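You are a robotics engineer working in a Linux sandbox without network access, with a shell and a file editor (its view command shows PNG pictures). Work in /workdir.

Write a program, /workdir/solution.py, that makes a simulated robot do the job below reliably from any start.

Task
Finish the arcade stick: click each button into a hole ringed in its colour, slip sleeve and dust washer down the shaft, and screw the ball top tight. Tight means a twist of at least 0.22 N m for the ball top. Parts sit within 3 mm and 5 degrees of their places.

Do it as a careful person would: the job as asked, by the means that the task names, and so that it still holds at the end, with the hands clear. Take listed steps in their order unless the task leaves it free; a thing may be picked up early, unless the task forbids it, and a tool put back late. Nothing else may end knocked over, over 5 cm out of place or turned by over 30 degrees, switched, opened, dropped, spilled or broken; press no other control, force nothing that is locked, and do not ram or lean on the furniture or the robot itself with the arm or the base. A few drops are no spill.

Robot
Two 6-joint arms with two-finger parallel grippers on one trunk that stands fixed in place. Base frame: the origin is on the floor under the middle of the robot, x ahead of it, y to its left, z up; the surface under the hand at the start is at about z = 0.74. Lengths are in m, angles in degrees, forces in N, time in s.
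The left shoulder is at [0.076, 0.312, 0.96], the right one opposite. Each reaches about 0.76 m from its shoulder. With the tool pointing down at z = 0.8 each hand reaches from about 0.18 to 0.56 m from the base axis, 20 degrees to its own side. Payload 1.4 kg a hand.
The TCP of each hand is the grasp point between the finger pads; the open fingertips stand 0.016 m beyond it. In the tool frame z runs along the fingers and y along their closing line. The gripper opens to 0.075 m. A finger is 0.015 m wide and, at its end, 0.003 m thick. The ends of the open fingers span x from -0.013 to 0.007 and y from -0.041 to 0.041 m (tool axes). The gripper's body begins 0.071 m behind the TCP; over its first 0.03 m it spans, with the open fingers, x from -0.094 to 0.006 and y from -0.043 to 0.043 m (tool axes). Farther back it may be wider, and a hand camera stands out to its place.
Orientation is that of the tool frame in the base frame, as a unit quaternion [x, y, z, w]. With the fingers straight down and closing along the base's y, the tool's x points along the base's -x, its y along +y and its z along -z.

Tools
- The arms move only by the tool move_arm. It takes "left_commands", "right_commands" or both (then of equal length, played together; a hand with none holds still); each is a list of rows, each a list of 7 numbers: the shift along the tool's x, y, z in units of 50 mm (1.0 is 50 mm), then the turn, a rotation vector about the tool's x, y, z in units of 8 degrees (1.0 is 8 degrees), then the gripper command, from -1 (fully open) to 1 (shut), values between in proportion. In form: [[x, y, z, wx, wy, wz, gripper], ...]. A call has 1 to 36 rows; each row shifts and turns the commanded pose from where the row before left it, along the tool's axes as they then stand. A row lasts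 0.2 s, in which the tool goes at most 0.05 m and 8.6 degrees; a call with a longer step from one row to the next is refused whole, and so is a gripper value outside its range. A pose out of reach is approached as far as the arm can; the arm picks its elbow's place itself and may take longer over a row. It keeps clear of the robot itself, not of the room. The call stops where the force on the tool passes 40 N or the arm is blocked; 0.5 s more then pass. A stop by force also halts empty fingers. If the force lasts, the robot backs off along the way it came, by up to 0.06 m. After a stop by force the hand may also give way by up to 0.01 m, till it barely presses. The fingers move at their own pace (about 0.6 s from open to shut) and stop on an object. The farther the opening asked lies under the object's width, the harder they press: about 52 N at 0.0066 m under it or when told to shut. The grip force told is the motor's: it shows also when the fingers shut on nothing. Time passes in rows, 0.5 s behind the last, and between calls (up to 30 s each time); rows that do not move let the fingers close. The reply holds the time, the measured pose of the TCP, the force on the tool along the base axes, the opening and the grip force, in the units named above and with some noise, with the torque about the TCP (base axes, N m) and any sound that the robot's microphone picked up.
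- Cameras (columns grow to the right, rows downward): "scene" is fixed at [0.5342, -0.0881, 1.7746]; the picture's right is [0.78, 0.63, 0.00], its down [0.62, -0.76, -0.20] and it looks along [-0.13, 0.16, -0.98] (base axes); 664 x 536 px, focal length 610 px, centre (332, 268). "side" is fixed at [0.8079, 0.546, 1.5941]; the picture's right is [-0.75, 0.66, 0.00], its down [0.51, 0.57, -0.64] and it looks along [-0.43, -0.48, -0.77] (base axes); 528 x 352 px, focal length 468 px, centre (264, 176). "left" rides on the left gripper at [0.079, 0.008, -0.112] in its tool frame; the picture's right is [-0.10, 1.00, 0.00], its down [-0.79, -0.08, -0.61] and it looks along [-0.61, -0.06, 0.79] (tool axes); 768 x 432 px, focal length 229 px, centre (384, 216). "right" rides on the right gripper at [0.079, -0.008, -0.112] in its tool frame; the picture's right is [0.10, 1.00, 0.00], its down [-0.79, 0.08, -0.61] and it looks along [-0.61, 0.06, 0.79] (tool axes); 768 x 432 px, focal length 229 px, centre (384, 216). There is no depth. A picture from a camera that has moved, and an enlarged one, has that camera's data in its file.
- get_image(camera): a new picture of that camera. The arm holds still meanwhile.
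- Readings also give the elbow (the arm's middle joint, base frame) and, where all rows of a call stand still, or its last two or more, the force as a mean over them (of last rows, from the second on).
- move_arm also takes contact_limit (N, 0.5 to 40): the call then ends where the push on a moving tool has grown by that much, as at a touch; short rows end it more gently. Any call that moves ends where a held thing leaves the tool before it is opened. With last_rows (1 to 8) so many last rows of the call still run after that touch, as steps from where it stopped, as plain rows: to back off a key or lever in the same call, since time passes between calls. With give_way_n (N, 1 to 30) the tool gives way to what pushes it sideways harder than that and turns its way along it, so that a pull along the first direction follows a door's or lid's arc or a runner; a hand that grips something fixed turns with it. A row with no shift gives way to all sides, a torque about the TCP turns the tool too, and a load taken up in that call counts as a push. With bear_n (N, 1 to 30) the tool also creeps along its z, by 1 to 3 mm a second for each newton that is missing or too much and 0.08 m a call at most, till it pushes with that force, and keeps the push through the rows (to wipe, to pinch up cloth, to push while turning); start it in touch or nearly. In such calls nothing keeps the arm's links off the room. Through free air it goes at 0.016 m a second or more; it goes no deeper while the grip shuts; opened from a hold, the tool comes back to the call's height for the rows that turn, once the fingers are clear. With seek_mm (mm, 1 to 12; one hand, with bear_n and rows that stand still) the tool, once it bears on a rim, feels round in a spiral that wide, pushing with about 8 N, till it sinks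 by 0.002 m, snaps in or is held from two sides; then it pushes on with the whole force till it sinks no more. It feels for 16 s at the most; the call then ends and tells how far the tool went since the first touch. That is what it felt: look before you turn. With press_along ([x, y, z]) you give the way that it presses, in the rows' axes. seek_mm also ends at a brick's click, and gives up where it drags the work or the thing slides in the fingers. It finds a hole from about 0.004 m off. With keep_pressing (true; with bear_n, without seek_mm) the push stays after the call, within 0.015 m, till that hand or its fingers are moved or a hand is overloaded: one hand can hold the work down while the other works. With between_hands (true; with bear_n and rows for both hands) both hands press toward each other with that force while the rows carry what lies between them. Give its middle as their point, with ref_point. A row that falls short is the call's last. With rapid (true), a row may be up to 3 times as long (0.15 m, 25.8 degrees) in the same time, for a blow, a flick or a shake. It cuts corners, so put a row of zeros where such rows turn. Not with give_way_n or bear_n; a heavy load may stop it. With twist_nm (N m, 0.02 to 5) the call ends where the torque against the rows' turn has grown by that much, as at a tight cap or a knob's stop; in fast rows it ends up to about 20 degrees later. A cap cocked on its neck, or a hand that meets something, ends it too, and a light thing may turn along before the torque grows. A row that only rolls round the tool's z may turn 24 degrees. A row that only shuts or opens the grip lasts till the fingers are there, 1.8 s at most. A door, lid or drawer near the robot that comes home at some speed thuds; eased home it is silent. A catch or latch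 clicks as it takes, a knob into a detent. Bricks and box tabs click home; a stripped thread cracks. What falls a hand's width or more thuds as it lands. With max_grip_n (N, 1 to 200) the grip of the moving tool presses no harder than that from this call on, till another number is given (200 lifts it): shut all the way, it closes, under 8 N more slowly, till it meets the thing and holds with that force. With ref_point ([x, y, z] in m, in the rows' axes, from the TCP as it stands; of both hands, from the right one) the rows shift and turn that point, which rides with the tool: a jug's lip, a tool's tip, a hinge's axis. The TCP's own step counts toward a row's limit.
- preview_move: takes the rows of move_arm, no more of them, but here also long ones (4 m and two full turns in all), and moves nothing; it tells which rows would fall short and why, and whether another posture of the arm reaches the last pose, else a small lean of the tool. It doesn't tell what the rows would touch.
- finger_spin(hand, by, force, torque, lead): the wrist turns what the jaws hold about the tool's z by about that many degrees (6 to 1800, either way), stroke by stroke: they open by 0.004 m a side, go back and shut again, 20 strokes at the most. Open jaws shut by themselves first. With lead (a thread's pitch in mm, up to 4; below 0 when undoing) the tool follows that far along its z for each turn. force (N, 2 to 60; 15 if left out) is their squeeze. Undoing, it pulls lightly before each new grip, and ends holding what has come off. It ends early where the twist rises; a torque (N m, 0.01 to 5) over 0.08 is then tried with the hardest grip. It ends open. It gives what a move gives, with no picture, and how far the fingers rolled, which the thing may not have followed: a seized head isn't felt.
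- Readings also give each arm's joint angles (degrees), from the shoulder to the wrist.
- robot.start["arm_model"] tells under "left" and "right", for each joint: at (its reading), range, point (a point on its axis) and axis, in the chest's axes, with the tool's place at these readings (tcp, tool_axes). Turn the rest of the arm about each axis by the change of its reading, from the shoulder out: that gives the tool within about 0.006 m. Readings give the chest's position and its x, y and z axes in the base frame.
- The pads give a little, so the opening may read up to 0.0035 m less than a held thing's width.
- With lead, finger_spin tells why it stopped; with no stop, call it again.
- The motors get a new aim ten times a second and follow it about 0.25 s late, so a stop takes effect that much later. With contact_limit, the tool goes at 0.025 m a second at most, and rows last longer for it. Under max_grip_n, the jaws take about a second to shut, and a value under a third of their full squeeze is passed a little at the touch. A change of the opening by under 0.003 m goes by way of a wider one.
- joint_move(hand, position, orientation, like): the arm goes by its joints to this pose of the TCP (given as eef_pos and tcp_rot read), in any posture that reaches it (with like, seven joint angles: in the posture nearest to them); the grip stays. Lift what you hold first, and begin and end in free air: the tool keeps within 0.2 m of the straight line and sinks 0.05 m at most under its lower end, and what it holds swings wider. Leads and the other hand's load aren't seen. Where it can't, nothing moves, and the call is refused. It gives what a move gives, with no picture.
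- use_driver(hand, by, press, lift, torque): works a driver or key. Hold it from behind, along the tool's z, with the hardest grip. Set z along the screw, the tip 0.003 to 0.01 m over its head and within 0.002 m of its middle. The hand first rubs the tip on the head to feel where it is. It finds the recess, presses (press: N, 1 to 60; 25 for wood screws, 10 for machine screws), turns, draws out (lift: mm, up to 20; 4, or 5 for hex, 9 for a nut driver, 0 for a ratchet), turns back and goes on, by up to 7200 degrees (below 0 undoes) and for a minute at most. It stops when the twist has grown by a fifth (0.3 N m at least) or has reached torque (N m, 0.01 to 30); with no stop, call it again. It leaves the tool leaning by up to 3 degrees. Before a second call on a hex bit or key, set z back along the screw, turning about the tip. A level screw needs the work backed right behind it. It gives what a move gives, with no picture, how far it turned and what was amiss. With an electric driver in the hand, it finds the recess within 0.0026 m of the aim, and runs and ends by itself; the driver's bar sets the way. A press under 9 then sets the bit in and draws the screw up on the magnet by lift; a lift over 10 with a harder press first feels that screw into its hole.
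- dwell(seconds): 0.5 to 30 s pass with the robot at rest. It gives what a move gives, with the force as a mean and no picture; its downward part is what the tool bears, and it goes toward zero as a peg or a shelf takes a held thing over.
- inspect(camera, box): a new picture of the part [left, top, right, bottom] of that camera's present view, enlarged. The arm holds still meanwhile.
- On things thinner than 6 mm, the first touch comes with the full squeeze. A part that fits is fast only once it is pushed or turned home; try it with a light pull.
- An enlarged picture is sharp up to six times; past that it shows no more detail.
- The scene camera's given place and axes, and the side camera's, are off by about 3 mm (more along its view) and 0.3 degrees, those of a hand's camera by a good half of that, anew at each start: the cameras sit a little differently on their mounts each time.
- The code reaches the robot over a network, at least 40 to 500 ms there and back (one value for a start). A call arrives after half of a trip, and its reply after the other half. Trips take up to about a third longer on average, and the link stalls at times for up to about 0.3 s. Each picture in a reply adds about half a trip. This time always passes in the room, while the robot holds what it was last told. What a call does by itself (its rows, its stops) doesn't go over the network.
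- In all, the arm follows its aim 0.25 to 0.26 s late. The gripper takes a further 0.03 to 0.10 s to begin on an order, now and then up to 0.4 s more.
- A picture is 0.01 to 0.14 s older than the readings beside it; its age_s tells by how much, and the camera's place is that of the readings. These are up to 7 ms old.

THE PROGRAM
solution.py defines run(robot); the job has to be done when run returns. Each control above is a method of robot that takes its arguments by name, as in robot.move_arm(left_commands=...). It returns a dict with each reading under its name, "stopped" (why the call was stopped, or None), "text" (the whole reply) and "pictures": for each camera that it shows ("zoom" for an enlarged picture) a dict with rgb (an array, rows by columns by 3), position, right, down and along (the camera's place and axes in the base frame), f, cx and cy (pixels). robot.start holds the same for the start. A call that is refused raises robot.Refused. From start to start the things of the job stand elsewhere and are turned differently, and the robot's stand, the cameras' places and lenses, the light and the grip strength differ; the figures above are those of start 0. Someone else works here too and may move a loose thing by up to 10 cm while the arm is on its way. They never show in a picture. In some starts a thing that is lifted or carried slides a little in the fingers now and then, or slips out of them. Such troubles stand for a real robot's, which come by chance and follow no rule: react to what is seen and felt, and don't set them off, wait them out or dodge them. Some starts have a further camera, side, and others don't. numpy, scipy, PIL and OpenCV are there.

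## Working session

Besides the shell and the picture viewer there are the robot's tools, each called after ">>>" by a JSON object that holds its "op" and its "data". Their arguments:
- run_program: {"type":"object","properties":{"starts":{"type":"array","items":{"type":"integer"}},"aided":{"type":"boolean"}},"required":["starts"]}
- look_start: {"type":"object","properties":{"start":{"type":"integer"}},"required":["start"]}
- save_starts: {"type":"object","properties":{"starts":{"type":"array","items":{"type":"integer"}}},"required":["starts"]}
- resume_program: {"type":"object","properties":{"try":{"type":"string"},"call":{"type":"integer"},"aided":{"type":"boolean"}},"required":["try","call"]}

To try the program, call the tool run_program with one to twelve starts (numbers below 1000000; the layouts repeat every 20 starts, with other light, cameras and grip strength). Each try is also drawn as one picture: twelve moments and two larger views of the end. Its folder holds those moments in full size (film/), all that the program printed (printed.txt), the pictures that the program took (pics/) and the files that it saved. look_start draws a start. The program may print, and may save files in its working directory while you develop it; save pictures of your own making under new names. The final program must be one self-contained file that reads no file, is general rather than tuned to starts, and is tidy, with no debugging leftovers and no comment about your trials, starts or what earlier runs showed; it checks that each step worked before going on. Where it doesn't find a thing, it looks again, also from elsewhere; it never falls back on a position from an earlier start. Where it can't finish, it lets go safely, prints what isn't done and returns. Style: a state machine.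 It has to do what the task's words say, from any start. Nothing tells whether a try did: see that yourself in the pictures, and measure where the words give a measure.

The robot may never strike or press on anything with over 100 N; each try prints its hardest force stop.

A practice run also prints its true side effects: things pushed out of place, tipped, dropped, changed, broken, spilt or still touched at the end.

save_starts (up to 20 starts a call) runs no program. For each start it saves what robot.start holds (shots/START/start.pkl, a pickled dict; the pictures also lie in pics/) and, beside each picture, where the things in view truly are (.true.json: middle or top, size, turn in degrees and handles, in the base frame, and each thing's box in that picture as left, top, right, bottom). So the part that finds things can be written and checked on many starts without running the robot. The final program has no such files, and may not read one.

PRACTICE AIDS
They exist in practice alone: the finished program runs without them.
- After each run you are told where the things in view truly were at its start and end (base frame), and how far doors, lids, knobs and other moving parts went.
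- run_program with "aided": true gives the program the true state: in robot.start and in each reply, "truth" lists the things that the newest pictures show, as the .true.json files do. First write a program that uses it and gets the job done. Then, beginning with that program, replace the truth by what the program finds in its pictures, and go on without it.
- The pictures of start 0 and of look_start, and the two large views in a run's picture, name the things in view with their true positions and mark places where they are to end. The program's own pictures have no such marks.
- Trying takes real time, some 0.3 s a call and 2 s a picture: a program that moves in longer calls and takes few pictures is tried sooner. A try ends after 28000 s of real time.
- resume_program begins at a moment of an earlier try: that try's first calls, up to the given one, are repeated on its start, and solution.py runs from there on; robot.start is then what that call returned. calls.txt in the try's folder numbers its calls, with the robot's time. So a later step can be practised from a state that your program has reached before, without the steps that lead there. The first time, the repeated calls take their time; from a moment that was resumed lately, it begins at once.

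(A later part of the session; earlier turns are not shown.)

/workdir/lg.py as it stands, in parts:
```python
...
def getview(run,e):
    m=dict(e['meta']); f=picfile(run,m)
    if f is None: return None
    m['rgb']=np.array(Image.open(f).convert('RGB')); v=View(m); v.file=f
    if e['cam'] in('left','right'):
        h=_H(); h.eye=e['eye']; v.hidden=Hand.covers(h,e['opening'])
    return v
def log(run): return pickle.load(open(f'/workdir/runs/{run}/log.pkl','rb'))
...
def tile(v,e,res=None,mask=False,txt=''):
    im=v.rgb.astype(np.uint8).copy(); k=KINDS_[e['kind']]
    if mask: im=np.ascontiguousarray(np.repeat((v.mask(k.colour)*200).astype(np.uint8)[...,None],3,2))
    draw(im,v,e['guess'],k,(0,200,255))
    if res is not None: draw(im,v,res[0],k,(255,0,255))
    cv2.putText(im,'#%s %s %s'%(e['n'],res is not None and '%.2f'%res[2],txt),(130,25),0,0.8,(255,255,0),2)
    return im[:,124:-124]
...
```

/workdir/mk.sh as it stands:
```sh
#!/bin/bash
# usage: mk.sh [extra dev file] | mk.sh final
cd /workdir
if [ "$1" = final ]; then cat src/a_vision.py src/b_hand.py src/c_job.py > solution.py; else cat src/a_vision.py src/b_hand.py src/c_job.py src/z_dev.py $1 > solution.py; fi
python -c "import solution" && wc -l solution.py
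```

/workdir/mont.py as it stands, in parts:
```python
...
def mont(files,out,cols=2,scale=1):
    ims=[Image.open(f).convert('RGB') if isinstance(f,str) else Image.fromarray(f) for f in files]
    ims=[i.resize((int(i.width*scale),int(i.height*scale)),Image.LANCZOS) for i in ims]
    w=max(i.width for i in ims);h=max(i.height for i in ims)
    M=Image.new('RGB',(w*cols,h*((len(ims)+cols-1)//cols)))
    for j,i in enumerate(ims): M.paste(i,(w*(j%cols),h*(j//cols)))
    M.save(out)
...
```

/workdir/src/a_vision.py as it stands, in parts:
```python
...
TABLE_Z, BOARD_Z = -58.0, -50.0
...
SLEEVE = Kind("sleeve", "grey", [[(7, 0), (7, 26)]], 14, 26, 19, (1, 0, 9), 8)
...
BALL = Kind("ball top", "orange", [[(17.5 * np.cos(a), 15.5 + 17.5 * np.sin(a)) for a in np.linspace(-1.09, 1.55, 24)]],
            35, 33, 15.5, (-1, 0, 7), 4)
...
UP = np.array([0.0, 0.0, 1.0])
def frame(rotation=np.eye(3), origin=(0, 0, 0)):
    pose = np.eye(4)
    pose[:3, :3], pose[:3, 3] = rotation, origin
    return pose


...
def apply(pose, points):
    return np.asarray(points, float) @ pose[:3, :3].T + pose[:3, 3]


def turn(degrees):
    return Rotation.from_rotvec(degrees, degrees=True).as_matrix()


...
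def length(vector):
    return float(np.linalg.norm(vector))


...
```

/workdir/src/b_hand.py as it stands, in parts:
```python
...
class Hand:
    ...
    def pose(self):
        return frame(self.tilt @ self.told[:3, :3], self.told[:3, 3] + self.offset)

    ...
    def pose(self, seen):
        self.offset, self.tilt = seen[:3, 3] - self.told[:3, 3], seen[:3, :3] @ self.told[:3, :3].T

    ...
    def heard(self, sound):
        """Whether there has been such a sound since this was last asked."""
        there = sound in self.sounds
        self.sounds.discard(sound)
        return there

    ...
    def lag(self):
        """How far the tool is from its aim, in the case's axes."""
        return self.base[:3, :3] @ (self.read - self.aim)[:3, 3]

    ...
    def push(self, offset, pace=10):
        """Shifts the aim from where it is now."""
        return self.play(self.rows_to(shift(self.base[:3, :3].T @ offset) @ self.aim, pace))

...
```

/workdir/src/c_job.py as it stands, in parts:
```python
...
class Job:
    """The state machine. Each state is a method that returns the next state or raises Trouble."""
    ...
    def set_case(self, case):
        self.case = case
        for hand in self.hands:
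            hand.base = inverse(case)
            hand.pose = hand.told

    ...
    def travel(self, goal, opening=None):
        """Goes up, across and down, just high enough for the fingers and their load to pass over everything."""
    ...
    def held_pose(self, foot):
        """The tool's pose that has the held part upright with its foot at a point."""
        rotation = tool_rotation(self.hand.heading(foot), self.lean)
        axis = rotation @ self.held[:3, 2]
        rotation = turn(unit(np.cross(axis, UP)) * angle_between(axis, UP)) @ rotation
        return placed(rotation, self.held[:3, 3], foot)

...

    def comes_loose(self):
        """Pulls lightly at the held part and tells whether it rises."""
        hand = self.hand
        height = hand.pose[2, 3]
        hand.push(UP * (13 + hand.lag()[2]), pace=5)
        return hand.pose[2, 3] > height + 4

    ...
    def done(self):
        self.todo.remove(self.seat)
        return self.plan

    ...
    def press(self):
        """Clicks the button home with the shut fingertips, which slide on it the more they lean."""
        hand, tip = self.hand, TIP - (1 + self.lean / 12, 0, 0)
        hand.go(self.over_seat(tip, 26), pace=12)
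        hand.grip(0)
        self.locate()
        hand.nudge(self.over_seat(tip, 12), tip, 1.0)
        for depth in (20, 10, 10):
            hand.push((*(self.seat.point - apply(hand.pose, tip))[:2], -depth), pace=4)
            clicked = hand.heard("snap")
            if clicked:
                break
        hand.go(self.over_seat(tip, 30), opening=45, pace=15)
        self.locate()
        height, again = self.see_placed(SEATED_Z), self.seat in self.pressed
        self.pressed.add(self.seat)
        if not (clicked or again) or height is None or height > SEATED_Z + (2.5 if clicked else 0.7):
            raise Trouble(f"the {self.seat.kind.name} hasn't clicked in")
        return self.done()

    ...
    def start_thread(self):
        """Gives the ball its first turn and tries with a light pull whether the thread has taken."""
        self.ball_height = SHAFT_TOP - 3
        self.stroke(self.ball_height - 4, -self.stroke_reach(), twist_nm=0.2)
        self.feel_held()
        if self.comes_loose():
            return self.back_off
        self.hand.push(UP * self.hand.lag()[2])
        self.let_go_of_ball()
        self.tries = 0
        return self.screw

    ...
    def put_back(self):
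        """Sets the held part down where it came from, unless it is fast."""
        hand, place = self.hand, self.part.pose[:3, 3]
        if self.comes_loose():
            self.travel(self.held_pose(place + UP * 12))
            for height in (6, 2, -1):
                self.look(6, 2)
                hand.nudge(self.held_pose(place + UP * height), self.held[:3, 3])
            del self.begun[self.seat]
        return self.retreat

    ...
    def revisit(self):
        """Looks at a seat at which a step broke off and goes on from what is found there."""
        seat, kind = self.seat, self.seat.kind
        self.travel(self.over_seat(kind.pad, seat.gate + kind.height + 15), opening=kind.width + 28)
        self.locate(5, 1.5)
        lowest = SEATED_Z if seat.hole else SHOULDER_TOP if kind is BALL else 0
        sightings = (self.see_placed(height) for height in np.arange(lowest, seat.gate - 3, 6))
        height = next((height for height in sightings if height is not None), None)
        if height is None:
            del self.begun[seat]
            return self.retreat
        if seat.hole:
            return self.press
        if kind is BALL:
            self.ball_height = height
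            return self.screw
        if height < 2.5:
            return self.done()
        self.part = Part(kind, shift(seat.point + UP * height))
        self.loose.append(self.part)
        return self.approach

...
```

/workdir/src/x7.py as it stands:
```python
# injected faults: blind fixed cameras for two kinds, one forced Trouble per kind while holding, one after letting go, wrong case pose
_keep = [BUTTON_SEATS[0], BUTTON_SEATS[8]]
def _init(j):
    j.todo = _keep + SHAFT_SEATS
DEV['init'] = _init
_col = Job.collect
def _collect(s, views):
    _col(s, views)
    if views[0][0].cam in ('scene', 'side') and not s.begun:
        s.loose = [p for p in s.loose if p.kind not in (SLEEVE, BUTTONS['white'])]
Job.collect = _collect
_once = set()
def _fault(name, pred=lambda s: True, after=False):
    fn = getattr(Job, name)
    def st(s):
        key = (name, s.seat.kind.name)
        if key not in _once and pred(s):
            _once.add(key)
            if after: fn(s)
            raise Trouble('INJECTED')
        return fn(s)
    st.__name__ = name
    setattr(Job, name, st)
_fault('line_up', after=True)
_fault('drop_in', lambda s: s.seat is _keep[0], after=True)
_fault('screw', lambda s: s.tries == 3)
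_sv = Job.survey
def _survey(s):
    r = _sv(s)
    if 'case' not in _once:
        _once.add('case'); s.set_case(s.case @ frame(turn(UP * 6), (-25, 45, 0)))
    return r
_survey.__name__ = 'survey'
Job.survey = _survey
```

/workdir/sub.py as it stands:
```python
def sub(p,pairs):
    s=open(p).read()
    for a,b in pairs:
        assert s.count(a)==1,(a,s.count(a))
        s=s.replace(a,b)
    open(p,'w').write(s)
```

```bash
cd /workdir && for s in 52 58 62; do echo "--- $s"; grep -E "^==|Setback|finished|Not done|END|Trace|  case|placed" runs/019_start$s/printed.txt | awk '/^==/{printf "%s:%s ",$2,$3; next} {print "\n   " substr($0,1,210)}' | grep -v "^$" | cut -c1-260 | head -75; done
```

```text
--- 52
#0:survey 
       case (489.3 92.0 798.0) [('red b', '(-66.3 256.2 -50.0)', 0), ('dust ', '(66.3 253.1 -39.0)', 0), ('ball ', '(49.2 175.7 -50.0)', 0)]
#10:plan #18:approach #21:grasp #26:carry #28:line_up 
   Setback in line_up: INJECTED
#35:put_back #43:retreat #45:survey 
       case (489.3 92.0 798.0) [('red b', '(-64.0 256.0 -50.0)', 0), ('dust ', '(66.0 254.0 -39.0)', 0), ('ball ', '(49.2 175.7 -50.0)', 0)]
#54:plan #56:approach #59:grasp #62:carry #64:line_up #74:insert #78:drop_in 
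   Setback in drop_in: INJECTED
#79:retreat #81:survey 
       case (489.3 92.0 798.0) [('white', '(60.2 -253.5 -50.0)', 0), ('dust ', '(66.3 253.1 -39.0)', 0), ('ball ', '(49.2 175.7 -50.0)', 0), ('sleev', '(78.5 206.0 -50.0)', 0)]
#86:plan #88:revisit 
       placed -20.0 -> -18.408548318867503
#91:press 
       placed -20.0 -> -20.112629251667528
#99:plan #108:approach #111:grasp #114:carry #116:line_up 
   Setback in line_up: INJECTED
#126:put_back #127:retreat #129:survey 
       case (489.3 92.0 798.0) [('dust ', '(66.3 253.1 -39.0)', 0), ('ball ', '(49.2 175.7 -50.0)', 0), ('sleev', '(78.5 205.9 -50.0)', 0)]
#134:plan #136:revisit 
       placed -20.0 -> None
       placed -14.0 -> None
       placed -8.0 -> -4.068145581115559
#141:press 
       placed -20.0 -> None
   Setback in press: the white button hasn't clicked in
#151:retreat #153:survey 
       case (489.4 92.0 798.0) [('dust ', '(66.3 253.1 -39.0)', 0), ('ball ', '(49.2 175.7 -50.0)', 0), ('sleev', '(78.4 205.9 -50.0)', 0)]
#158:plan #160:revisit 
       placed -20.0 -> None
       placed -14.0 -> None
       placed -8.0 -> -3.1418646995015536
#165:press 
       placed -20.0 -> None
   Setback in press: the white button hasn't clicked in
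#175:retreat #177:survey 
       case (489.4 92.0 798.0) [('dust ', '(66.3 253.1 -39.0)', 0), ('ball ', '(49.2 175.7 -50.0)', 0), ('sleev', '(78.4 205.9 -50.0)', 0)]
#182:plan #184:revisit 
       placed -20.0 -> None
       placed -14.0 -> None
       placed -8.0 -> None
       placed -2.0 -> None
#190:retreat #192:survey 
       case (489.4 92.0 798.0) [('white', '(60.6 -189.8 -50.0)', 0), ('dust ', '(66.3 253.1 -39.0)', 0), ('ball ', '(49.2 175.7 -50.0)', 0), ('sleev', '(78.3 206.0 -50.0)', 0)]
#197:plan #199:approach #202:grasp #205:carry #207:line_up 
   Setback in line_up: something holds the hand up
#210:put_back #218:retreat #220:survey 
       case (489.4 92.0 798.0) [('white', '(59.5 -190.5 -50.0)', 0), ('dust ', '(66.3 253.1 -39.0)', 0), ('ball ', '(49.2 175.7 -50.0)', 0), ('sleev', '(78.4 205.9 -50.0)', 0)]
#225:plan #227:approach #230:grasp #233:carry #235:line_up 
   Setback in line_up: something holds the hand up
#238:put_back #246:retreat #248:survey 
       case (489.4 92.0 798.0) [('white', '(58.4 -192.2 -50.0)', 0), ('dust ', '(66.3 253.1 -39.0)', 0), ('ball ', '(49.2 175.7 -50.0)', 0), ('sleev', '(78.4 205.9 -50.0)', 0)]
#253:plan #255:approach 
   Setback in approach: the white button isn't where it was seen
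#258:retreat #260:survey 
       case (489.4 92.0 798.0) [('white', '(52.2 -245.5 -50.0)', 0), ('dust ', '(66.3 253.1 -39.0)', 0), ('ball ', '(49.2 175.7 -50.0)', 0), ('sleev', '(78.4 205.9 -50.0)', 0)]
#265:plan #267:approach #270:grasp #275:carry #277:line_up 
   Setback in line_up: something holds the hand up
#280:put_back #288:retreat #290:survey 
       case (489.4 92.1 798.0) [('white', '(53.3 -244.9 -50.0)', 0), ('dust ', '(66.3 253.1 -39.0)', 0), ('ball ', '(49.2 175.7 -50.0)', 0), ('sleev', '(78.4 205.8 -50.0)', 0)]
#295:plan #297:approach #300:grasp #305:carry #307:line_up 
   Setback in line_up: INJECTED
#313:put_back 
   Setback in put_back: something holds the hand up
#320:retreat #322:survey 
       case (489.4 92.1 798.0) [('white', '(53.3 -244.9 -50.0)', 0), ('dust ', '(66.0 254.0 -39.0)', 0), ('ball ', '(49.2 175.7 -50.0)', 0)]
#327:plan #329:revisit 
       placed 0.0 -> None
       placed 6.0 -> None
       placed 12.0 -> None
       placed 18.0 -> None
       placed 24.0 -> None
       placed 30.0 -> None
#337:retreat #339:survey 
       case (489.4 92.1 798.0) [('white', '(53.3 -244.9 -50.0)', 0), ('dust ', '(66.0 254.0 -39.0)', 0), ('ball ', '(49.2 175.7 -50.0)', 0), ('sleev', '(79.8 208.3 -50.0)', 0)]
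#344:plan #346:approach 
--- 58
#0:survey 
       case (368.2 -15.2 798.0) [('red b', '(-1.6 -191.6 -50.0)', 0), ('dust ', '(66.0 254.0 -39.0)', 0), ('ball ', '(48.0 176.0 -50.0)', 0)]
#10:plan #18:approach #21:grasp #24:carry #26:line_up 
   Setback in line_up: INJECTED
#40:put_back #48:retreat #50:survey 
       case (368.2 -15.2 798.0) [('red b', '(-0.1 -187.0 -50.0)', 0), ('dust ', '(66.0 254.0 -39.0)', 0), ('ball ', '(48.0 176.0 -50.0)', 0)]
#59:plan #61:approach #64:grasp #67:carry #69:line_up #75:insert #79:drop_in 
   Setback in drop_in: INJECTED
#80:retreat #82:survey 
       case (368.2 -15.2 798.0) [('white', '(60.4 -255.2 -50.0)', 0), ('dust ', '(66.0 254.0 -39.0)', 0), ('ball ', '(48.0 176.0 -50.0)', 0), ('sleev', '(78.4 205.0 -50.0)', 0)]
#87:plan #89:revisit 
       placed -20.0 -> -19.79054198025767
#92:press 
       placed -20.0 -> -20.109895531264527
#100:plan #100:approach #103:grasp #108:carry #110:line_up 
   Setback in line_up: INJECTED
#116:put_back #124:retreat #126:survey 
       case (368.2 -15.1 798.0) [('white', '(60.1 -256.7 -50.0)', 0), ('dust ', '(66.0 254.0 -39.0)', 0), ('ball ', '(48.0 176.0 -50.0)', 0), ('sleev', '(78.2 205.0 -50.0)', 0)]
#131:plan #133:approach #136:grasp #139:carry #141:line_up #147:insert #151:drop_in #152:press 
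       placed -20.0 -> -20.211966075385845
#160:plan #169:approach #172:grasp #177:carry #179:line_up 
   Setback in line_up: INJECTED
#187:put_back 
   Setback in put_back: something holds the hand up
#194:retreat #196:survey 
       case (368.2 -15.1 798.0) [('dust ', '(66.0 254.0 -39.0)', 0), ('ball ', '(48.0 176.0 -50.0)', 0)]
#201:plan #203:revisit 
       placed 0.0 -> None
       placed 6.0 -> None
       placed 12.0 -> None
       placed 18.0 -> None
       placed 24.0 -> None
       placed 30.0 -> None
#211:retreat #213:survey 
       case (368.2 -15.1 798.0) [('dust ', '(66.0 254.0 -39.0)', 0), ('ball ', '(48.0 176.0 -50.0)', 0), ('sleev', '(79.7 204.4 -50.0)', 0)]
#218:plan #220:approach 
   Setback in approach: the sleeve isn't where it was seen
#223:retreat #225:survey 
       case (368.2 -15.1 798.0) [('dust ', '(66.0 254.0 -39.0)', 0), ('ball ', '(48.0 176.0 -50.0)', 0), ('sleev', '(67.4 -192.5 -50.0)', 0)]
#230:plan #232:approach 
   Setback in approach: the sleeve isn't where it was seen
#235:retreat #237:survey 
       case (368.2 -15.1 798.0) [('dust ', '(66.0 254.0 -39.0)', 0), ('ball ', '(48.0 176.0 -50.0)', 0), ('sleev', '(79.8 204.4 -50.0)', 0)]
#242:plan #244:approach 
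   Setback in approach: the sleeve isn't where it was seen
#247:retreat #249:survey 
       case (368.2 -15.1 798.0) [('dust ', '(66.0 254.0 -39.0)', 0), ('ball ', '(48.0 176.0 -50.0)', 0), ('sleev', '(-179.8 358.8 -58.0)', 0)]
#254:plan #256:approach 
   Setback in approach: the hand didn't get through
#257:retreat #259:survey 
       case (368.2 -15.1 798.0) [('dust ', '(66.0 254.0 -39.0)', 0), ('ball ', '(48.0 176.0 -50.0)', 0), ('sleev', '(-169.6 381.2 -58.0)', 0)]
#264:plan #266:approach 
   Setback in approach: the hand didn't get through
#267:retreat #269:survey 
       case (368.2 -15.1 798.0) [('dust ', '(66.0 254.0 -39.0)', 0), ('ball ', '(48.0 176.0 -50.0)', 0), ('sleev', '(-169.6 381.2 -58.0)', 0)]
#274:plan #274:finish #274:report 
   Not done: sleeve, dust washer, ball top
   END calls 274 wall 229
--- 62
#0:survey 
       case (480.5 -23.3 798.0) [('red b', '(-66.0 254.0 -50.0)', 0), ('dust ', '(65.4 253.6 -39.0)', 0), ('ball ', '(47.0 175.5 -50.0)', 0)]
#10:plan #18:approach #21:grasp #26:carry 
   Setback in carry: the hand didn't get through
#27:put_back #35:retreat #37:survey 
       case (480.5 -23.3 798.0) [('red b', '(-63.2 254.4 -50.0)', 0), ('dust ', '(65.4 253.6 -39.0)', 0), ('ball ', '(48.2 175.2 -50.0)', 0)]
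#46:plan #48:approach #51:grasp #54:carry #56:line_up 
   Setback in line_up: INJECTED
#66:put_back #74:retreat #76:survey 
       case (480.5 -23.3 798.0) [('red b', '(-62.0 254.0 -50.0)', 0), ('dust ', '(65.4 253.6 -39.0)', 0), ('ball ', '(47.8 174.8 -50.0)', 0)]
#85:plan #87:approach #90:grasp #95:carry #97:line_up #107:insert #111:drop_in 
   Setback in drop_in: INJECTED
#112:retreat #114:survey 
       case (480.5 -23.3 798.0) [('white', '(61.2 -190.3 -50.0)', 0), ('dust ', '(65.4 253.6 -39.0)', 0), ('ball ', '(48.2 175.2 -50.0)', 0), ('sleev', '(77.8 205.8 -50.0)', 0)]
#119:plan #121:revisit 
       placed -20.0 -> -18.842821214171465
#124:press 
       placed -20.0 -> -20.038197308771615
#132:plan #141:approach #144:grasp #147:carry #149:line_up 
   Setback in line_up: INJECTED
#161:put_back #169:retreat #171:survey 
       case (480.5 -23.3 798.0) [('white', '(62.3 -254.7 -50.0)', 0), ('dust ', '(65.4 253.6 -39.0)', 0), ('ball ', '(47.8 174.8 -50.0)', 0), ('sleev', '(77.9 205.7 -50.0)', 0)]
#176:plan #178:approach #181:grasp #184:carry #186:line_up #194:insert #198:drop_in #199:press 
       placed -20.0 -> -20.10577125811122
#208:plan #211:approach #214:grasp #221:carry #223:line_up 
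   Setback in line_up: INJECTED
#229:put_back #237:retreat #239:survey 
       case (480.2 -23.4 798.0) [('dust ', '(66.7 253.5 -39.0)', 0), ('ball ', '(49.0 175.5 -50.0)', 0), ('sleev', '(79.6 205.9 -50.0)', 0)]
#244:plan #246:approach #249:grasp #254:carry #256:line_up #264:insert #270:let_down 
       placed 0 -> -0.9538138291445932
#274:plan #274:approach #277:grasp #282:carry #284:line_up 
   Setback in line_up: INJECTED
#292:put_back #300:retreat #302:survey 
       case (480.2 -23.4 798.0) [('dust ', '(67.3 252.3 -39.0)', 0), ('ball ', '(49.0 175.5 -50.0)', 0)]
#307:plan #309:approach #312:grasp #317:carry #319:line_up #325:hook #333:insert #337:let_down 
       placed 0 -> -0.012275886439908845
#341:plan #341:gauge #347:approach #350:grasp #359:carry #361:line_up 
   Setback in line_up: INJECTED
#373:put_back #381:retreat #383:survey 
       case (480.2 -23.4 798.0) [('ball ', '(49.0 175.5 -50.0)', 0)]
#388:plan #390:gauge #396:approach #399:grasp #404:carry #406:line_up #410:insert #412:start_thread 
       placed 31.0 -> 30.981321356900395
#418:screw 
       placed 30.981321356900395 -> 30.508781108414667
#424:screw 
       placed 30.508781108414667 -> 30.03519925221211
#430:screw 
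       placed 30.03519925221211 -> 29.503536651374333
   Setback in screw: INJECTED
#436:retreat #438:survey 
       case (480.4 -23.0 798.0) []
#443:plan #445:revisit 
       placed 25.0 -> 29.42605771058922
#448:screw 
       placed 29.42605771058922 -> 29.038505644037315
#454:screw 
       placed 29.038505644037315 -> 28.544509851202108
#460:screw 
       placed 28.544509851202108 -> 28.00475130666635
#466:screw 
       placed 28.00475130666635 -> 27.46692953620601
#472:screw 
       placed 27.46692953620601 -> 27.03332228992528
#478:screw 
       placed 27.03332228992528 -> 26.553029973690485
#484:screw 
       placed 26.553029973690485 -> 26.03050790116569
#490:screw 
       placed 26.03050790116569 -> 25.560076625972627
#496:screw 
       placed 25.560076625972627 -> 25.179911336447745
#502:tighten 
       placed 25.179911336447745 -> 25.15699493558354
#514:plan #514:finish #516:report 
   The arcade stick is finished.
```

```bash
cd /workdir && sed -n 1,40p runs/019_start62/printed.txt | cut -c1-200 | sed -n 12,36p; grep -A4 "#126 put_back" runs/019_start52/printed.txt | cut -c1-200;  grep -B1 -A22 "#141 press" runs/019_start52/printed.txt | cut -c1-200 | head -18; cat > t32.py <<'E'
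from lg import *
ims=[]
for run,ns in (('019_start52',(141,165,187)),('019_start58',(223,))):
    for e in log(run):
        if e['t']=='part' and e['n'] in ns:
            v=getview(run,e); ims.append(tile(v,e,e['r']))
mont(ims,'v.png',2)
E
python t32.py
```

```text
== #18 approach red button left (4.0 12.0) lean 11 swing 0.0 tries 0
  #19 19s l at(-65.4 254.0 17.7) lag(1.5 -0.3 0.1) 0.4 F(0.5 -0.5 1.1) Tz 0.00 w 47.5 elb 113  
    #20 pnp 217 0.87 jump(-14.6 3.0 0.5) 0.9
    #21 fit red button 0.90 tool(-5.4 1.7 48.3) ax(-10.6 0.6) moved(0.5 0.9 -0.4)
== #21 grasp red button left (4.0 12.0) lean 11 swing 0 tries 0
  #22 22s l at(-70.6 256.1 -16.7) lag(-2.3 0.4 1.8) 0.6 F(-0.4 0.0 0.6) Tz 0.00 w 47.5 elb 112  
    #23 fit red button 0.88 tool(-2.9 0.1 12.1) ax(-10.3 0.2) moved(-0.4 0.2 0.1)
  #24 24s l at(-65.2 255.0 -17.6) lag(-0.5 0.1 2.1) 0.5 F(-2.0 0.4 -0.5) Tz 0.00 w 47.5 elb 111  
    #25 fit red button 0.92 tool(1.9 -0.7 10.3) ax(-10.6 0.3) moved(-0.2 -0.7 -0.2)
  #26 26s l at(-64.8 254.5 -17.9) lag(-0.1 -0.3 1.8) 0.2 F(0.5 -1.3 0.1) Tz 0.00 w 31.7 elb 111  
== #26 carry red button left (4.0 12.0) lean 11 swing 0 tries 0
  #27 30s l at(-4.3 43.3 79.3) lag(-9.0 31.9 33.7) 4.2 F(-1.2 0.8 -0.7) Tz -0.01 w 31.7 elb 18  ["left hand out of reach, approached as far as the arm can: row 14 (row 14: the arm can't take that pose
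Setback in carry: the hand didn't get through
== #27 put_back red button left (4.0 12.0) lean 11 swing 0 tries 0
  #28 31s l at(-7.2 46.2 95.6) lag(-2.9 2.9 3.3) 0.3 F(-0.9 -0.1 -0.4) Tz 0.01 w 31.7 elb 15  
  #29 35s l at(-65.3 258.7 -2.9) lag(-0.4 4.6 3.0) 0.6 F(-0.9 -0.2 0.0) Tz 0.01 w 31.7 elb 111  
    #30 pnp 104 0.93 jump(-1.7 0.5 0.3) 0.2 FOOT(-72.0 248.1 -34.3)(0.3 -0.2)
  #31 36s l at(-66.6 255.2 -13.4) lag(-1.9 5.7 0.4) 0.8 F(1.6 -0.6 -0.6) Tz -0.03 w 31.7 elb 111  
    #32 pnp None
  #33 38s l at(-65.8 254.5 -15.2) lag(-3.1 6.2 0.7) 0.8 F(-3.2 1.7 0.6) Tz 0.05 w 31.7 elb 110  
    #34 pnp None
  #35 39s l at(-63.7 253.7 -17.4) lag(-2.3 5.2 1.9) 0.8 F(-0.7 -0.4 1.5) Tz -0.01 w 31.7 elb 110  
== #35 retreat red button left (4.0 12.0) lean 11 swing 0 tries 0
  #36 41s l at(-63.5 253.6 -17.4) lag(-2.1 5.0 1.9) 0.7 F(-0.5 0.5 1.1) Tz -0.04 w 43.9 elb 110  
  #37 43s l at(-66.2 259.4 95.4) lag(-2.7 5.8 -4.6) 0.7 F(-0.3 -0.7 -0.8) Tz 0.01 w 43.9 elb 99  
== #126 put_back white button right (66.0 -48.0) lean 37 swing 0 tries 0
  #127 109s r at(58.5 -52.5 35.4) lag(-1.3 -2.6 -9.0) 0.9 F(-0.5 -0.5 -1.3) Tz 0.00 w 25.8 elb 62  
== #127 retreat white button right (66.0 -48.0) lean 37 swing 0 tries 0
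  #128 110s r at(59.3 -52.5 37.6) lag(-0.5 -2.6 -6.8) 0.7 F(0.1 0.4 0.6) Tz -0.01 w 37.7 elb 62  
  #129 111s r at(61.6 -53.4 100.5) lag(2.2 -0.9 0.5) 0.3 F(4.0 2.6 0.7) Tz -0.02 w 37.7 elb 51  
    placed -8.0 -> -4.068145581115559
== #141 press white button right (66.0 -48.0) lean 37 swing 0 tries 0
  #142 122s r at(58.2 -54.3 39.7) lag(-1.6 -2.5 -0.9) 0.4 F(-4.1 -2.6 -0.4) Tz -0.03 w 55.6 elb 64  
  #143 124s r at(58.1 -51.9 40.7) lag(-1.6 -0.1 0.1) 0.3 F(1.0 0.5 0.9) Tz -0.02 w 0.0 elb 64  
    #144 pnp 446 0.77 jump(-0.2 0.4 -0.2) 0.1
  #145 125s r at(62.5 -49.9 39.0) lag(1.6 2.4 12.9) 1.3 F(-0.3 -0.5 2.5) Tz -0.02 w 0.0 elb 64  
  #146 127s r at(75.8 -41.3 41.2) lag(17.9 13.1 35.1) 6.6 F(1.7 1.7 4.4) Tz 0.00 w 0.0 elb 67  
  #147 128s r at(59.0 -47.5 35.8) lag(18.4 18.4 39.7) 7.1 F(0.2 1.2 4.3) Tz -0.01 w 0.0 elb 76  
  #148 130s r at(58.5 -43.6 34.0) lag(18.5 27.8 47.9) 8.8 F(-1.2 0.6 6.5) Tz -0.01 w 0.0 elb 78  
  #149 131s r at(58.0 -50.9 47.9) lag(-1.8 0.9 3.3) 0.7 F(-5.3 -4.5 0.2) Tz 0.05 w 45.4 elb 63  
    #150 pnp 413 0.77 jump(-0.0 0.2 0.3) 0.2
    #151 fit white button None
    placed -20.0 -> None
Setback in press: the white button hasn't clicked in
== #151 retreat white button right (66.0 -48.0) lean 37 swing 0 tries 0
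  #152 132s r at(58.5 -50.6 49.5) lag(-1.3 1.1 4.6) 0.6 F(1.9 1.9 1.2) Tz -0.01 w 57.3 elb 63  
  #153 134s r at(57.9 -51.6 95.0) lag(-0.6 -1.1 -5.0) 0.3 F(-1.2 -0.8 -0.1) Tz 0.00 w 57.3 elb 56  
== #153 survey white button right (66.0 -48.0) lean 37 swing 0 tries 0
```

View /workdir/v.png

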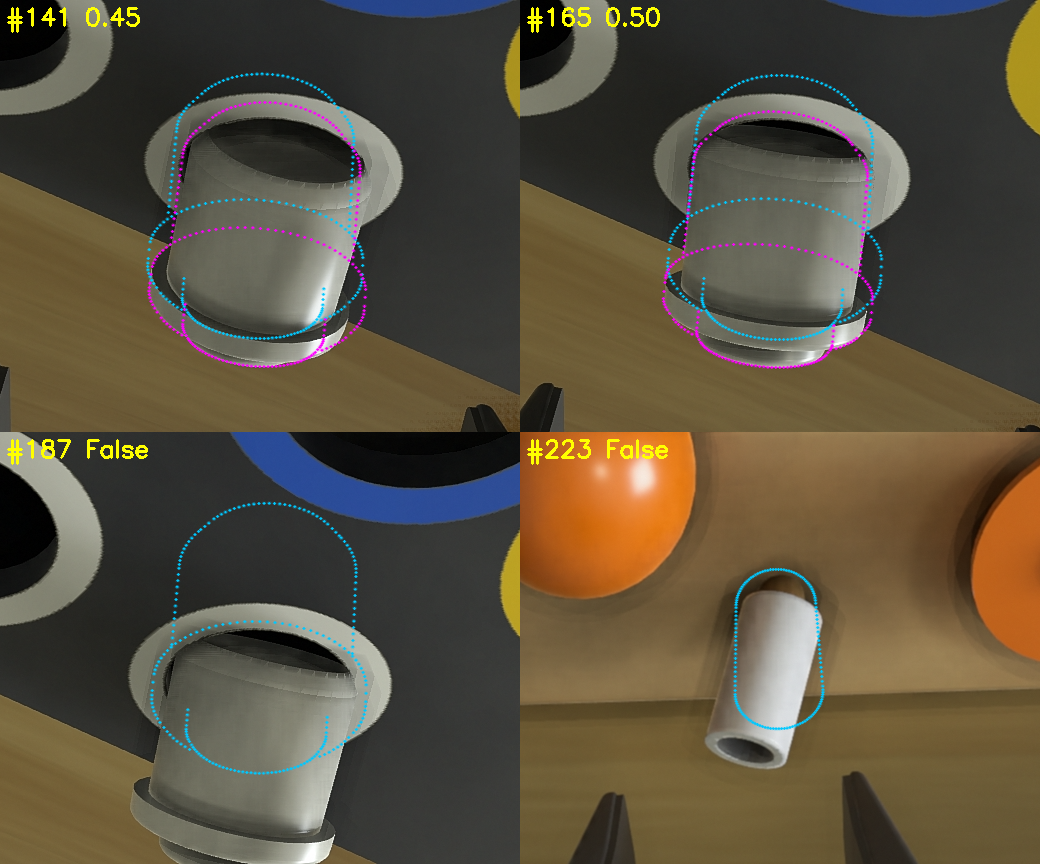

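```bash
cd /workdir && python - <<'E'
from sub import sub
sub('src/c_job.py',[
('''    def comes_loose(self):
        """Pulls lightly at the held part and tells whether it rises."""
        hand = self.hand
        height = hand.pose[2, 3]
        hand.push(UP * (13 + hand.lag()[2]), pace=5)
''','''    def comes_loose(self, pull):
        """Pulls at the held part, by aiming that far above it, and tells whether it rises."""
        hand = self.hand
        height = hand.pose[2, 3]
        hand.push(UP * (pull + hand.lag()[2]), pace=5)
'''),
('''        if self.comes_loose():
            return self.back_off''','''        if self.comes_loose(13):
            return self.back_off'''),
('''        """Sets the held part down where it came from, unless it is fast."""
        hand, place = self.hand, self.part.pose[:3, 3]
        if self.comes_loose():
            self.travel(self.held_pose(place + UP * 12))
            for height in (6, 2, -1):
''','''        """Sets the held part down where it came from, or the sleeve, whose peg is easily missed, on the bare board."""
        hand = self.hand
        place = np.array([-10, 220 * hand.sign, BOARD_Z]) if self.seat.kind is SLEEVE else self.part.pose[:3, 3]
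        if self.comes_loose(26):
            self.travel(self.held_pose(place + UP * 14))
            for height in (8, 3, -2):
'''),
('''        for depth in (20, 10, 10):
            hand.push((*(self.seat.point - apply(hand.pose, tip))[:2], -depth), pace=4)
            clicked = hand.heard("snap")
            if clicked:
                break
''','''        clicked = False
        for depth in (20, 10, 10):
            miss = (self.seat.point - apply(hand.pose, tip))[:2]
            if not clicked and length(miss) < 7:
                hand.push((*miss, -depth), pace=4)
                clicked = hand.heard("snap")
'''),
('''        if seat.hole:
            return self.press
        if kind is BALL:
            self.ball_height = height
            return self.screw
        if height < 2.5:
            return self.done()
''','''        if kind is BALL:
            self.ball_height = height
            return self.screw
        if seat.hole and height < seat.release + 2.5:
            return self.press
        if not seat.hole and height < 2.5:
            return self.done()
'''),
])
sub('src/x7.py',[(" and not s.begun:",":"),
("""_sv = Job.survey
def _survey(s):
    r = _sv(s)
    if 'case' not in _once:
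        _once.add('case'); s.set_case(s.case @ frame(turn(UP * 6), (-25, 45, 0)))
    return r
_survey.__name__ = 'survey'
Job.survey = _survey
""","""_ca = Job.carry
def _carry(s):
    r = _ca(s)
    if 'case' not in _once and s.seat is _keep[1]:
        _once.add('case'); s.set_case(s.case @ frame(turn(UP * 12), (-35, 85, 0)))
    return r
_carry.__name__ = 'carry'
Job.carry = _carry
""")])
E
./mk.sh src/x7.py
```

```text
1590 solution.py
```

>>> {"op": "run_program", "data": {"starts": [52,58,55]}}

```text
start 52: the program ran to its end; ended at 599 s after 571 calls; force stops 0; side effects: none; picture: runs/020_start52/film.png
truly, at the start (base frame, m): arcade stick case middle [0.486, 0.09, 0.79], turned -87.0 degrees; shaft sleeve middle [0.551, 0.3, 0.761], turned 93.0 degrees; dust washer middle [0.536, 0.348, 0.76], turned 93.0 degrees; red arcade button middle [0.495, -0.099, 0.762], turned 93.0 degrees; green arcade button middle [0.408, 0.276, 0.762], turned 93.0 degrees; yellow arcade button middle [0.435, -0.167, 0.762], turned 93.0 degrees; blue arcade button middle [0.468, 0.344, 0.762], turned 93.0 degrees; blue arcade button middle [0.431, -0.103, 0.762], turned 93.0 degrees; red arcade button middle [0.405, 0.34, 0.762], turned 93.0 degrees; green arcade button middle [0.472, 0.28, 0.762], turned 93.0 degrees; yellow arcade button middle [0.499, -0.163, 0.762], turned 93.0 degrees; white arcade button middle [0.557, -0.096, 0.762], turned 93.0 degrees; white arcade button middle [0.561, -0.16, 0.762], turned 93.0 degrees; ball top middle [0.523, 0.268, 0.764], turned 93.0 degrees
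truly, at the end (base frame, m): arcade stick case middle [0.485, 0.091, 0.79], turned -87.0 degrees; shaft sleeve middle [0.475, 0.175, 0.811], turned 63.0 degrees; dust washer middle [0.475, 0.175, 0.799], turned 70.0 degrees; red arcade button middle [0.495, -0.099, 0.762], turned 93.0 degrees; green arcade button middle [0.408, 0.277, 0.762], turned 93.0 degrees; yellow arcade button middle [0.435, -0.167, 0.762], turned 93.0 degrees; blue arcade button middle [0.469, 0.346, 0.762], turned 94.0 degrees; blue arcade button middle [0.431, -0.103, 0.762], turned 93.0 degrees; red arcade button middle [0.489, 0.103, 0.792], turned 62.0 degrees; green arcade button middle [0.473, 0.272, 0.762], turned 92.0 degrees; yellow arcade button middle [0.499, -0.163, 0.762], turned 93.0 degrees; white arcade button middle [0.554, 0.047, 0.792], turned 106.0 degrees; white arcade button middle [0.578, -0.069, 0.762], turned 98.0 degrees; ball top middle [0.474, 0.176, 0.84], turned -93.0 degrees

start 58: the program ran to its end; ended at 975 s after 1398 calls; force stops 0; side effects: none; picture: runs/020_start58/film.png
truly, at the start (base frame, m): arcade stick case middle [0.369, -0.021, 0.79], turned -89.0 degrees; shaft sleeve middle [0.443, 0.186, 0.761], turned 91.0 degrees; dust washer middle [0.43, 0.235, 0.76], turned 91.0 degrees; red arcade button middle [0.37, -0.211, 0.762], turned 91.0 degrees; green arcade button middle [0.299, 0.168, 0.762], turned 91.0 degrees; yellow arcade button middle [0.307, -0.276, 0.762], turned 91.0 degrees; blue arcade button middle [0.362, 0.233, 0.762], turned 91.0 degrees; blue arcade button middle [0.306, -0.212, 0.762], turned 91.0 degrees; red arcade button middle [0.298, 0.232, 0.762], turned 91.0 degrees; green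 arcade button middle [0.363, 0.169, 0.762], turned 91.0 degrees; yellow arcade button middle [0.371, -0.275, 0.762], turned 91.0 degrees; white arcade button middle [0.432, -0.21, 0.762], turned 91.0 degrees; white arcade button middle [0.433, -0.274, 0.762], turned 91.0 degrees; ball top middle [0.414, 0.155, 0.764], turned 91.0 degrees; kit board middle [0.369, -0.021, 0.751], turned -89.0 degrees; red t-shirt middle [0.627, 0.453, 0.809], its own corners (two of the hem, then the upper outer ends) [[0.785, 0.494, 0.798], [0.783, 0.403, 0.8], [0.68, 0.352, 0.809], [0.684, 0.552, 0.808]], the middle of its top edge [0.807, 0.449, 0.785], 28% lying open
truly, at the end (base frame, m): arcade stick case middle [0.369, -0.021, 0.79], turned -89.0 degrees; shaft sleeve middle [0.362, 0.063, 0.811], turned 63.0 degrees; dust washer middle [0.362, 0.063, 0.799], turned 63.0 degrees; red arcade button middle [0.373, -0.009, 0.792], turned 118.0 degrees; green arcade button middle [0.3, 0.168, 0.762], turned 91.0 degrees; yellow arcade button middle [0.307, -0.276, 0.762], turned 91.0 degrees; blue arcade button middle [0.365, 0.246, 0.762], turned 96.0 degrees; blue arcade button middle [0.306, -0.212, 0.762], turned 91.0 degrees; red arcade button middle [0.299, 0.232, 0.762], turned 91.0 degrees; green arcade button middle [0.374, 0.169, 0.764], turned 169.0 degrees; yellow arcade button middle [0.371, -0.275, 0.762], turned 91.0 degrees; white arcade button middle [0.432, -0.21, 0.762], turned 91.0 degrees; white arcade button middle [0.436, -0.068, 0.792], turned 116.0 degrees; ball top middle [0.426, 0.162, 0.766], turned 155.0 degrees; red t-shirt middle [0.627, 0.453, 0.809], its own corners (two of the hem, then the upper outer ends) [[0.785, 0.494, 0.798], [0.783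, 0.403, 0.8], [0.68, 0.352, 0.809], [0.684, 0.552, 0.808]], the middle of its top edge [0.807, 0.449, 0.785], 28% lying open; teal t-shirt middle [0.627, 0.453, 0.789], its own corners (two of the hem, then the upper outer ends) [[0.785, 0.494, 0.786], [0.783, 0.403, 0.787], [0.68, 0.352, 0.788], [0.684, 0.552, 0.788]], the middle of its top edge [0.81, 0.449, 0.781], 29% lying open

start 55: the program ran to its end; ended at 728 s after 623 calls; force stops 0; side effects: none; picture: runs/020_start55/film.png
truly, at the start (base frame, m): arcade stick case middle [0.484, -0.049, 0.79], turned -85.0 degrees; shaft sleeve middle [0.544, 0.162, 0.761], turned 95.0 degrees; dust washer middle [0.527, 0.21, 0.76], turned 95.0 degrees; red arcade button middle [0.499, -0.239, 0.762], turned 95.0 degrees; green arcade button middle [0.401, 0.134, 0.762], turned 95.0 degrees; yellow arcade button middle [0.44, -0.308, 0.762], turned 95.0 degrees; blue arcade button middle [0.46, 0.204, 0.762], turned 95.0 degrees; blue arcade button middle [0.435, -0.244, 0.762], turned 95.0 degrees; red arcade button middle [0.396, 0.198, 0.762], turned 95.0 degrees; green arcade button middle [0.465, 0.14, 0.762], turned 95.0 degrees; yellow arcade button middle [0.504, -0.302, 0.762], turned 95.0 degrees; white arcade button middle [0.56, -0.233, 0.762], turned 95.0 degrees; white arcade button middle [0.566, -0.297, 0.762], turned 95.0 degrees; ball top middle [0.516, 0.129, 0.764], turned 95.0 degrees; orange block middle [0.48, 0.727, 0.77], turned -90.0 degrees; frame bar middle [0.57, 0.619, 0.749], turned -180.0 degrees
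truly, at the end (base frame, m): arcade stick case middle [0.484, -0.05, 0.79], turned -85.0 degrees; shaft sleeve middle [0.471, 0.034, 0.811], turned 42.0 degrees; dust washer middle [0.471, 0.034, 0.799], turned 72.0 degrees; red arcade button middle [0.499, -0.239, 0.762], turned 95.0 degrees; green arcade button middle [0.402, 0.134, 0.762], turned 95.0 degrees; yellow arcade button middle [0.441, -0.308, 0.762], turned 95.0 degrees; blue arcade button middle [0.46, 0.206, 0.762], turned 95.0 degrees; blue arcade button middle [0.435, -0.245, 0.762], turned 95.0 degrees; red arcade button middle [0.487, -0.038, 0.792], turned 73.0 degrees; green arcade button middle [0.465, 0.129, 0.762], turned 96.0 degrees; yellow arcade button middle [0.504, -0.303, 0.762], turned 95.0 degrees; white arcade button middle [0.56, -0.234, 0.762], turned 95.0 degrees; white arcade button middle [0.554, -0.092, 0.792], turned 121.0 degrees; ball top middle [0.471, 0.034, 0.84], turned 133.0 degrees
```

```bash
cd /workdir; cat > tr.sh <<'E'
#!/bin/bash
grep -E "^==|Setback|finished|Not done|END|Trace|  case" runs/$1/printed.txt | awk '/^==/{printf "%s:%s ",$2,$3; next} {print "\n   " substr($0,1,210)}' | grep -v "^$" | sed 's/ *case ([^)]*)/   /; s/, 0)/)/g' | cut -c1-230
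E
chmod +x tr.sh; ./tr.sh 020_start58 | head -120
```

```text
#0:survey 
    [('red b', '(-1.6 -191.6 -50.0)'), ('dust ', '(66.0 254.0 -39.0)'), ('ball ', '(48.0 176.0 -50.0)')]
#10:plan #18:approach #21:grasp #24:carry #26:line_up 
   Setback in line_up: INJECTED
#34:put_back #42:retreat #44:survey 
    [('red b', '(-2.9 -191.2 -50.0)'), ('dust ', '(66.0 254.0 -39.0)'), ('ball ', '(48.0 176.0 -50.0)')]
#53:plan #55:approach #58:grasp #61:carry #63:line_up #71:insert #75:drop_in 
   Setback in drop_in: INJECTED
#76:retreat #78:survey 
    [('dust ', '(66.0 254.0 -39.0)'), ('ball ', '(48.0 176.0 -50.0)')]
#87:plan #89:revisit #92:press #100:plan #100:search 
    [('dust ', '(66.0 254.0 -39.0)'), ('ball ', '(48.0 176.0 -50.0)'), ('white', '(73.4 -278.9 -58.0)'), ('sleev', '(81.3 207.5 -50.0)')]
#115:plan #118:approach 
   Setback in approach: the white button isn't where it was seen
#121:retreat #123:survey 
    [('dust ', '(66.0 254.0 -39.0)'), ('ball ', '(48.0 176.0 -50.0)')]
#132:plan #132:search 
    [('dust ', '(66.0 254.0 -39.0)'), ('ball ', '(48.0 176.0 -50.0)'), ('white', '(63.3 -257.9 -50.0)'), ('sleev', '(81.1 207.3 -50.0)')]
#140:plan #143:approach #146:grasp #149:carry #151:line_up 
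   Setback in line_up: INJECTED
#167:put_back #175:retreat #177:survey 
    [('dust ', '(66.0 254.0 -39.0)'), ('ball ', '(48.0 176.0 -50.0)')]
#186:plan #186:search 
    [('dust ', '(66.0 254.0 -39.0)'), ('ball ', '(48.0 176.0 -50.0)'), ('white', '(62.1 -258.4 -50.0)'), ('sleev', '(81.3 207.5 -50.0)')]
#194:plan #197:approach #200:grasp #203:carry #205:line_up #215:insert #221:drop_in #222:press #230:plan #233:approach #236:grasp #241:carry #243:line_up 
   Setback in line_up: INJECTED
#261:put_back #269:retreat #271:survey 
    [('dust ', '(66.0 254.0 -39.0)'), ('ball ', '(48.0 176.0 -50.0)')]
#280:plan #280:search 
    [('dust ', '(66.0 254.0 -39.0)'), ('ball ', '(48.0 176.0 -50.0)'), ('sleev', '(-6.8 230.3 -50.0)')]
#288:plan #288:approach #291:grasp #298:carry #300:line_up #308:insert #314:back_off #316:line_up #322:insert #328:let_down #332:plan #332:approach #335:grasp #340:carry #342:line_up 
   Setback in line_up: INJECTED
#354:put_back #362:retreat #364:survey 
    [('dust ', '(66.1 254.6 -39.0)'), ('ball ', '(48.0 176.0 -50.0)')]
#369:plan #371:approach #374:grasp #379:carry #381:line_up #387:hook #395:insert #401:let_down #405:plan #405:gauge #411:approach #414:grasp #419:carry #421:line_up 
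   Setback in line_up: INJECTED
#427:put_back #435:retreat #437:survey 
    [('ball ', '(56.3 186.0 -50.0)')]
#442:plan #444:gauge #450:approach #453:grasp #458:carry #460:line_up #468:insert #470:back_off #472:line_up #478:insert #480:back_off #482:line_up #492:insert #496:back_off #498:line_up #502:insert #504:back_off #506:line_up #514
   Setback in back_off: the ball top doesn't go on
#570:put_back #578:retreat #580:survey 
    [('ball ', '(60.1 183.6 -50.0)')]
#585:plan #587:gauge #593:approach #596:grasp #601:carry #603:line_up #611:insert #615:back_off #617:line_up #625:insert #629:back_off #631:line_up #639:insert #641:back_off #643:line_up #647:insert #651:back_off #653:line_up #661
   Setback in back_off: the ball top doesn't go on
#717:put_back #725:retreat #727:survey 
    [('ball ', '(60.0 182.0 -50.0)')]
#732:plan #734:gauge #740:approach #743:grasp #748:carry #750:line_up #758:insert #762:back_off #764:line_up #770:insert #772:back_off #774:line_up #780:insert #782:back_off #784:line_up #794:insert #798:back_off #800:line_up #808
   Setback in back_off: the ball top doesn't go on
#880:put_back #888:retreat #890:survey 
    [('ball ', '(58.5 182.4 -50.0)')]
#895:plan #897:gauge #903:approach #906:grasp #911:carry #913:line_up #921:insert #925:back_off #927:line_up #937:insert #941:back_off #943:line_up #949:insert #953:back_off #955:line_up #965:insert #969:back_off #971:line_up #981
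   Setback in back_off: the ball top doesn't go on
#1041:put_back #1049:retreat #1051:survey 
    [('ball ', '(59.7 182.0 -50.0)')]
#1056:plan #1058:gauge #1064:approach #1067:grasp #1074:carry #1076:line_up #1088:insert #1092:back_off #1094:line_up #1104:insert #1108:back_off #1110:line_up #1118:insert #1120:back_off #1122:line_up #1138:insert #1142:back_off 
   Setback in back_off: the ball top doesn't go on
#1220:put_back #1228:retreat #1230:survey 
    [('ball ', '(60.0 182.0 -50.0)')]
#1235:plan #1237:gauge #1243:approach #1246:grasp #1251:carry #1253:line_up #1259:insert #1263:back_off #1265:line_up #1273:insert #1277:back_off #1279:line_up #1289:insert #1293:back_off #1295:line_up #1305:insert #1309:back_off 
   Setback in back_off: the ball top doesn't go on
#1383:put_back #1391:retreat #1393:survey 
    [('ball ', '(60.0 182.0 -50.0)')]
#1398:plan #1398:finish #1398:report 
   Not done: ball top
   END calls 1398 wall 1194
```

```bash
cd /workdir && ./tr.sh 020_start52 | grep -E "Setback|finished|END" ; ./tr.sh 020_start55 | grep -E "Setback|finished|END"; grep -A8 "line_up white" runs/020_start55/printed.txt | head -12 | cut -c1-170
```

```text
   Setback in line_up: INJECTED
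   Setback in drop_in: INJECTED
   Setback in line_up: the rings can't be made out
   Setback in put_back: something holds the hand up
   Setback in line_up: INJECTED
   Setback in line_up: INJECTED
   Setback in line_up: INJECTED
   Setback in screw: INJECTED
   The arcade stick is finished.
   END calls 571 wall 656
   Setback in line_up: INJECTED
   Setback in drop_in: INJECTED
   Setback in approach: the white button isn't where it was seen
   Setback in line_up: INJECTED
   Setback in line_up: INJECTED
   Setback in line_up: INJECTED
   Setback in line_up: INJECTED
   Setback in screw: INJECTED
   The arcade stick is finished.
   END calls 623 wall 767
== #176 line_up white button right (66.0 -48.0) lean 25 swing 0 tries 0
    #177 pnp None
    #178 pnp None
    #179 pnp 428 0.85 jump(0.1 4.4 -2.4) 2.8 FOOT(2.1 -4.4 17.5)(-1.1 0.9)
  #180 165s r at(63.8 -50.9 40.4) lag(1.4 -2.0 2.4) 0.6 F(4.1 1.7 -0.2) Tz -0.03 w 25.8 elb 64  
    #181 pnp 423 0.81 jump(0.2 -0.5 0.4) 0.1 FOOT(1.2 0.1 10.5)(-0.0 0.2)
  #182 167s r at(63.4 -50.1 35.4) lag(1.9 -0.7 3.7) 0.5 F(-0.6 0.2 0.8) Tz -0.02 w 25.8 elb 65  
    #183 pnp 447 0.82 jump(-0.1 0.8 -0.2) 0.1 FOOT(1.3 0.2 6.0)(-0.2 0.2)
  #184 168s r at(60.3 -49.2 28.9) lag(0.0 -0.4 0.1) 0.4 F(-2.6 -2.6 0.8) Tz 0.04 w 25.8 elb 66  
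--
== #226 line_up white button right (66.0 -48.0) lean 25 swing 0 tries 0
    #227 pnp 423 0.85 jump(1.2 -3.4 1.1) 1.1 FOOT(3.2 -4.5 16.1)(-1.0 0.1)
```

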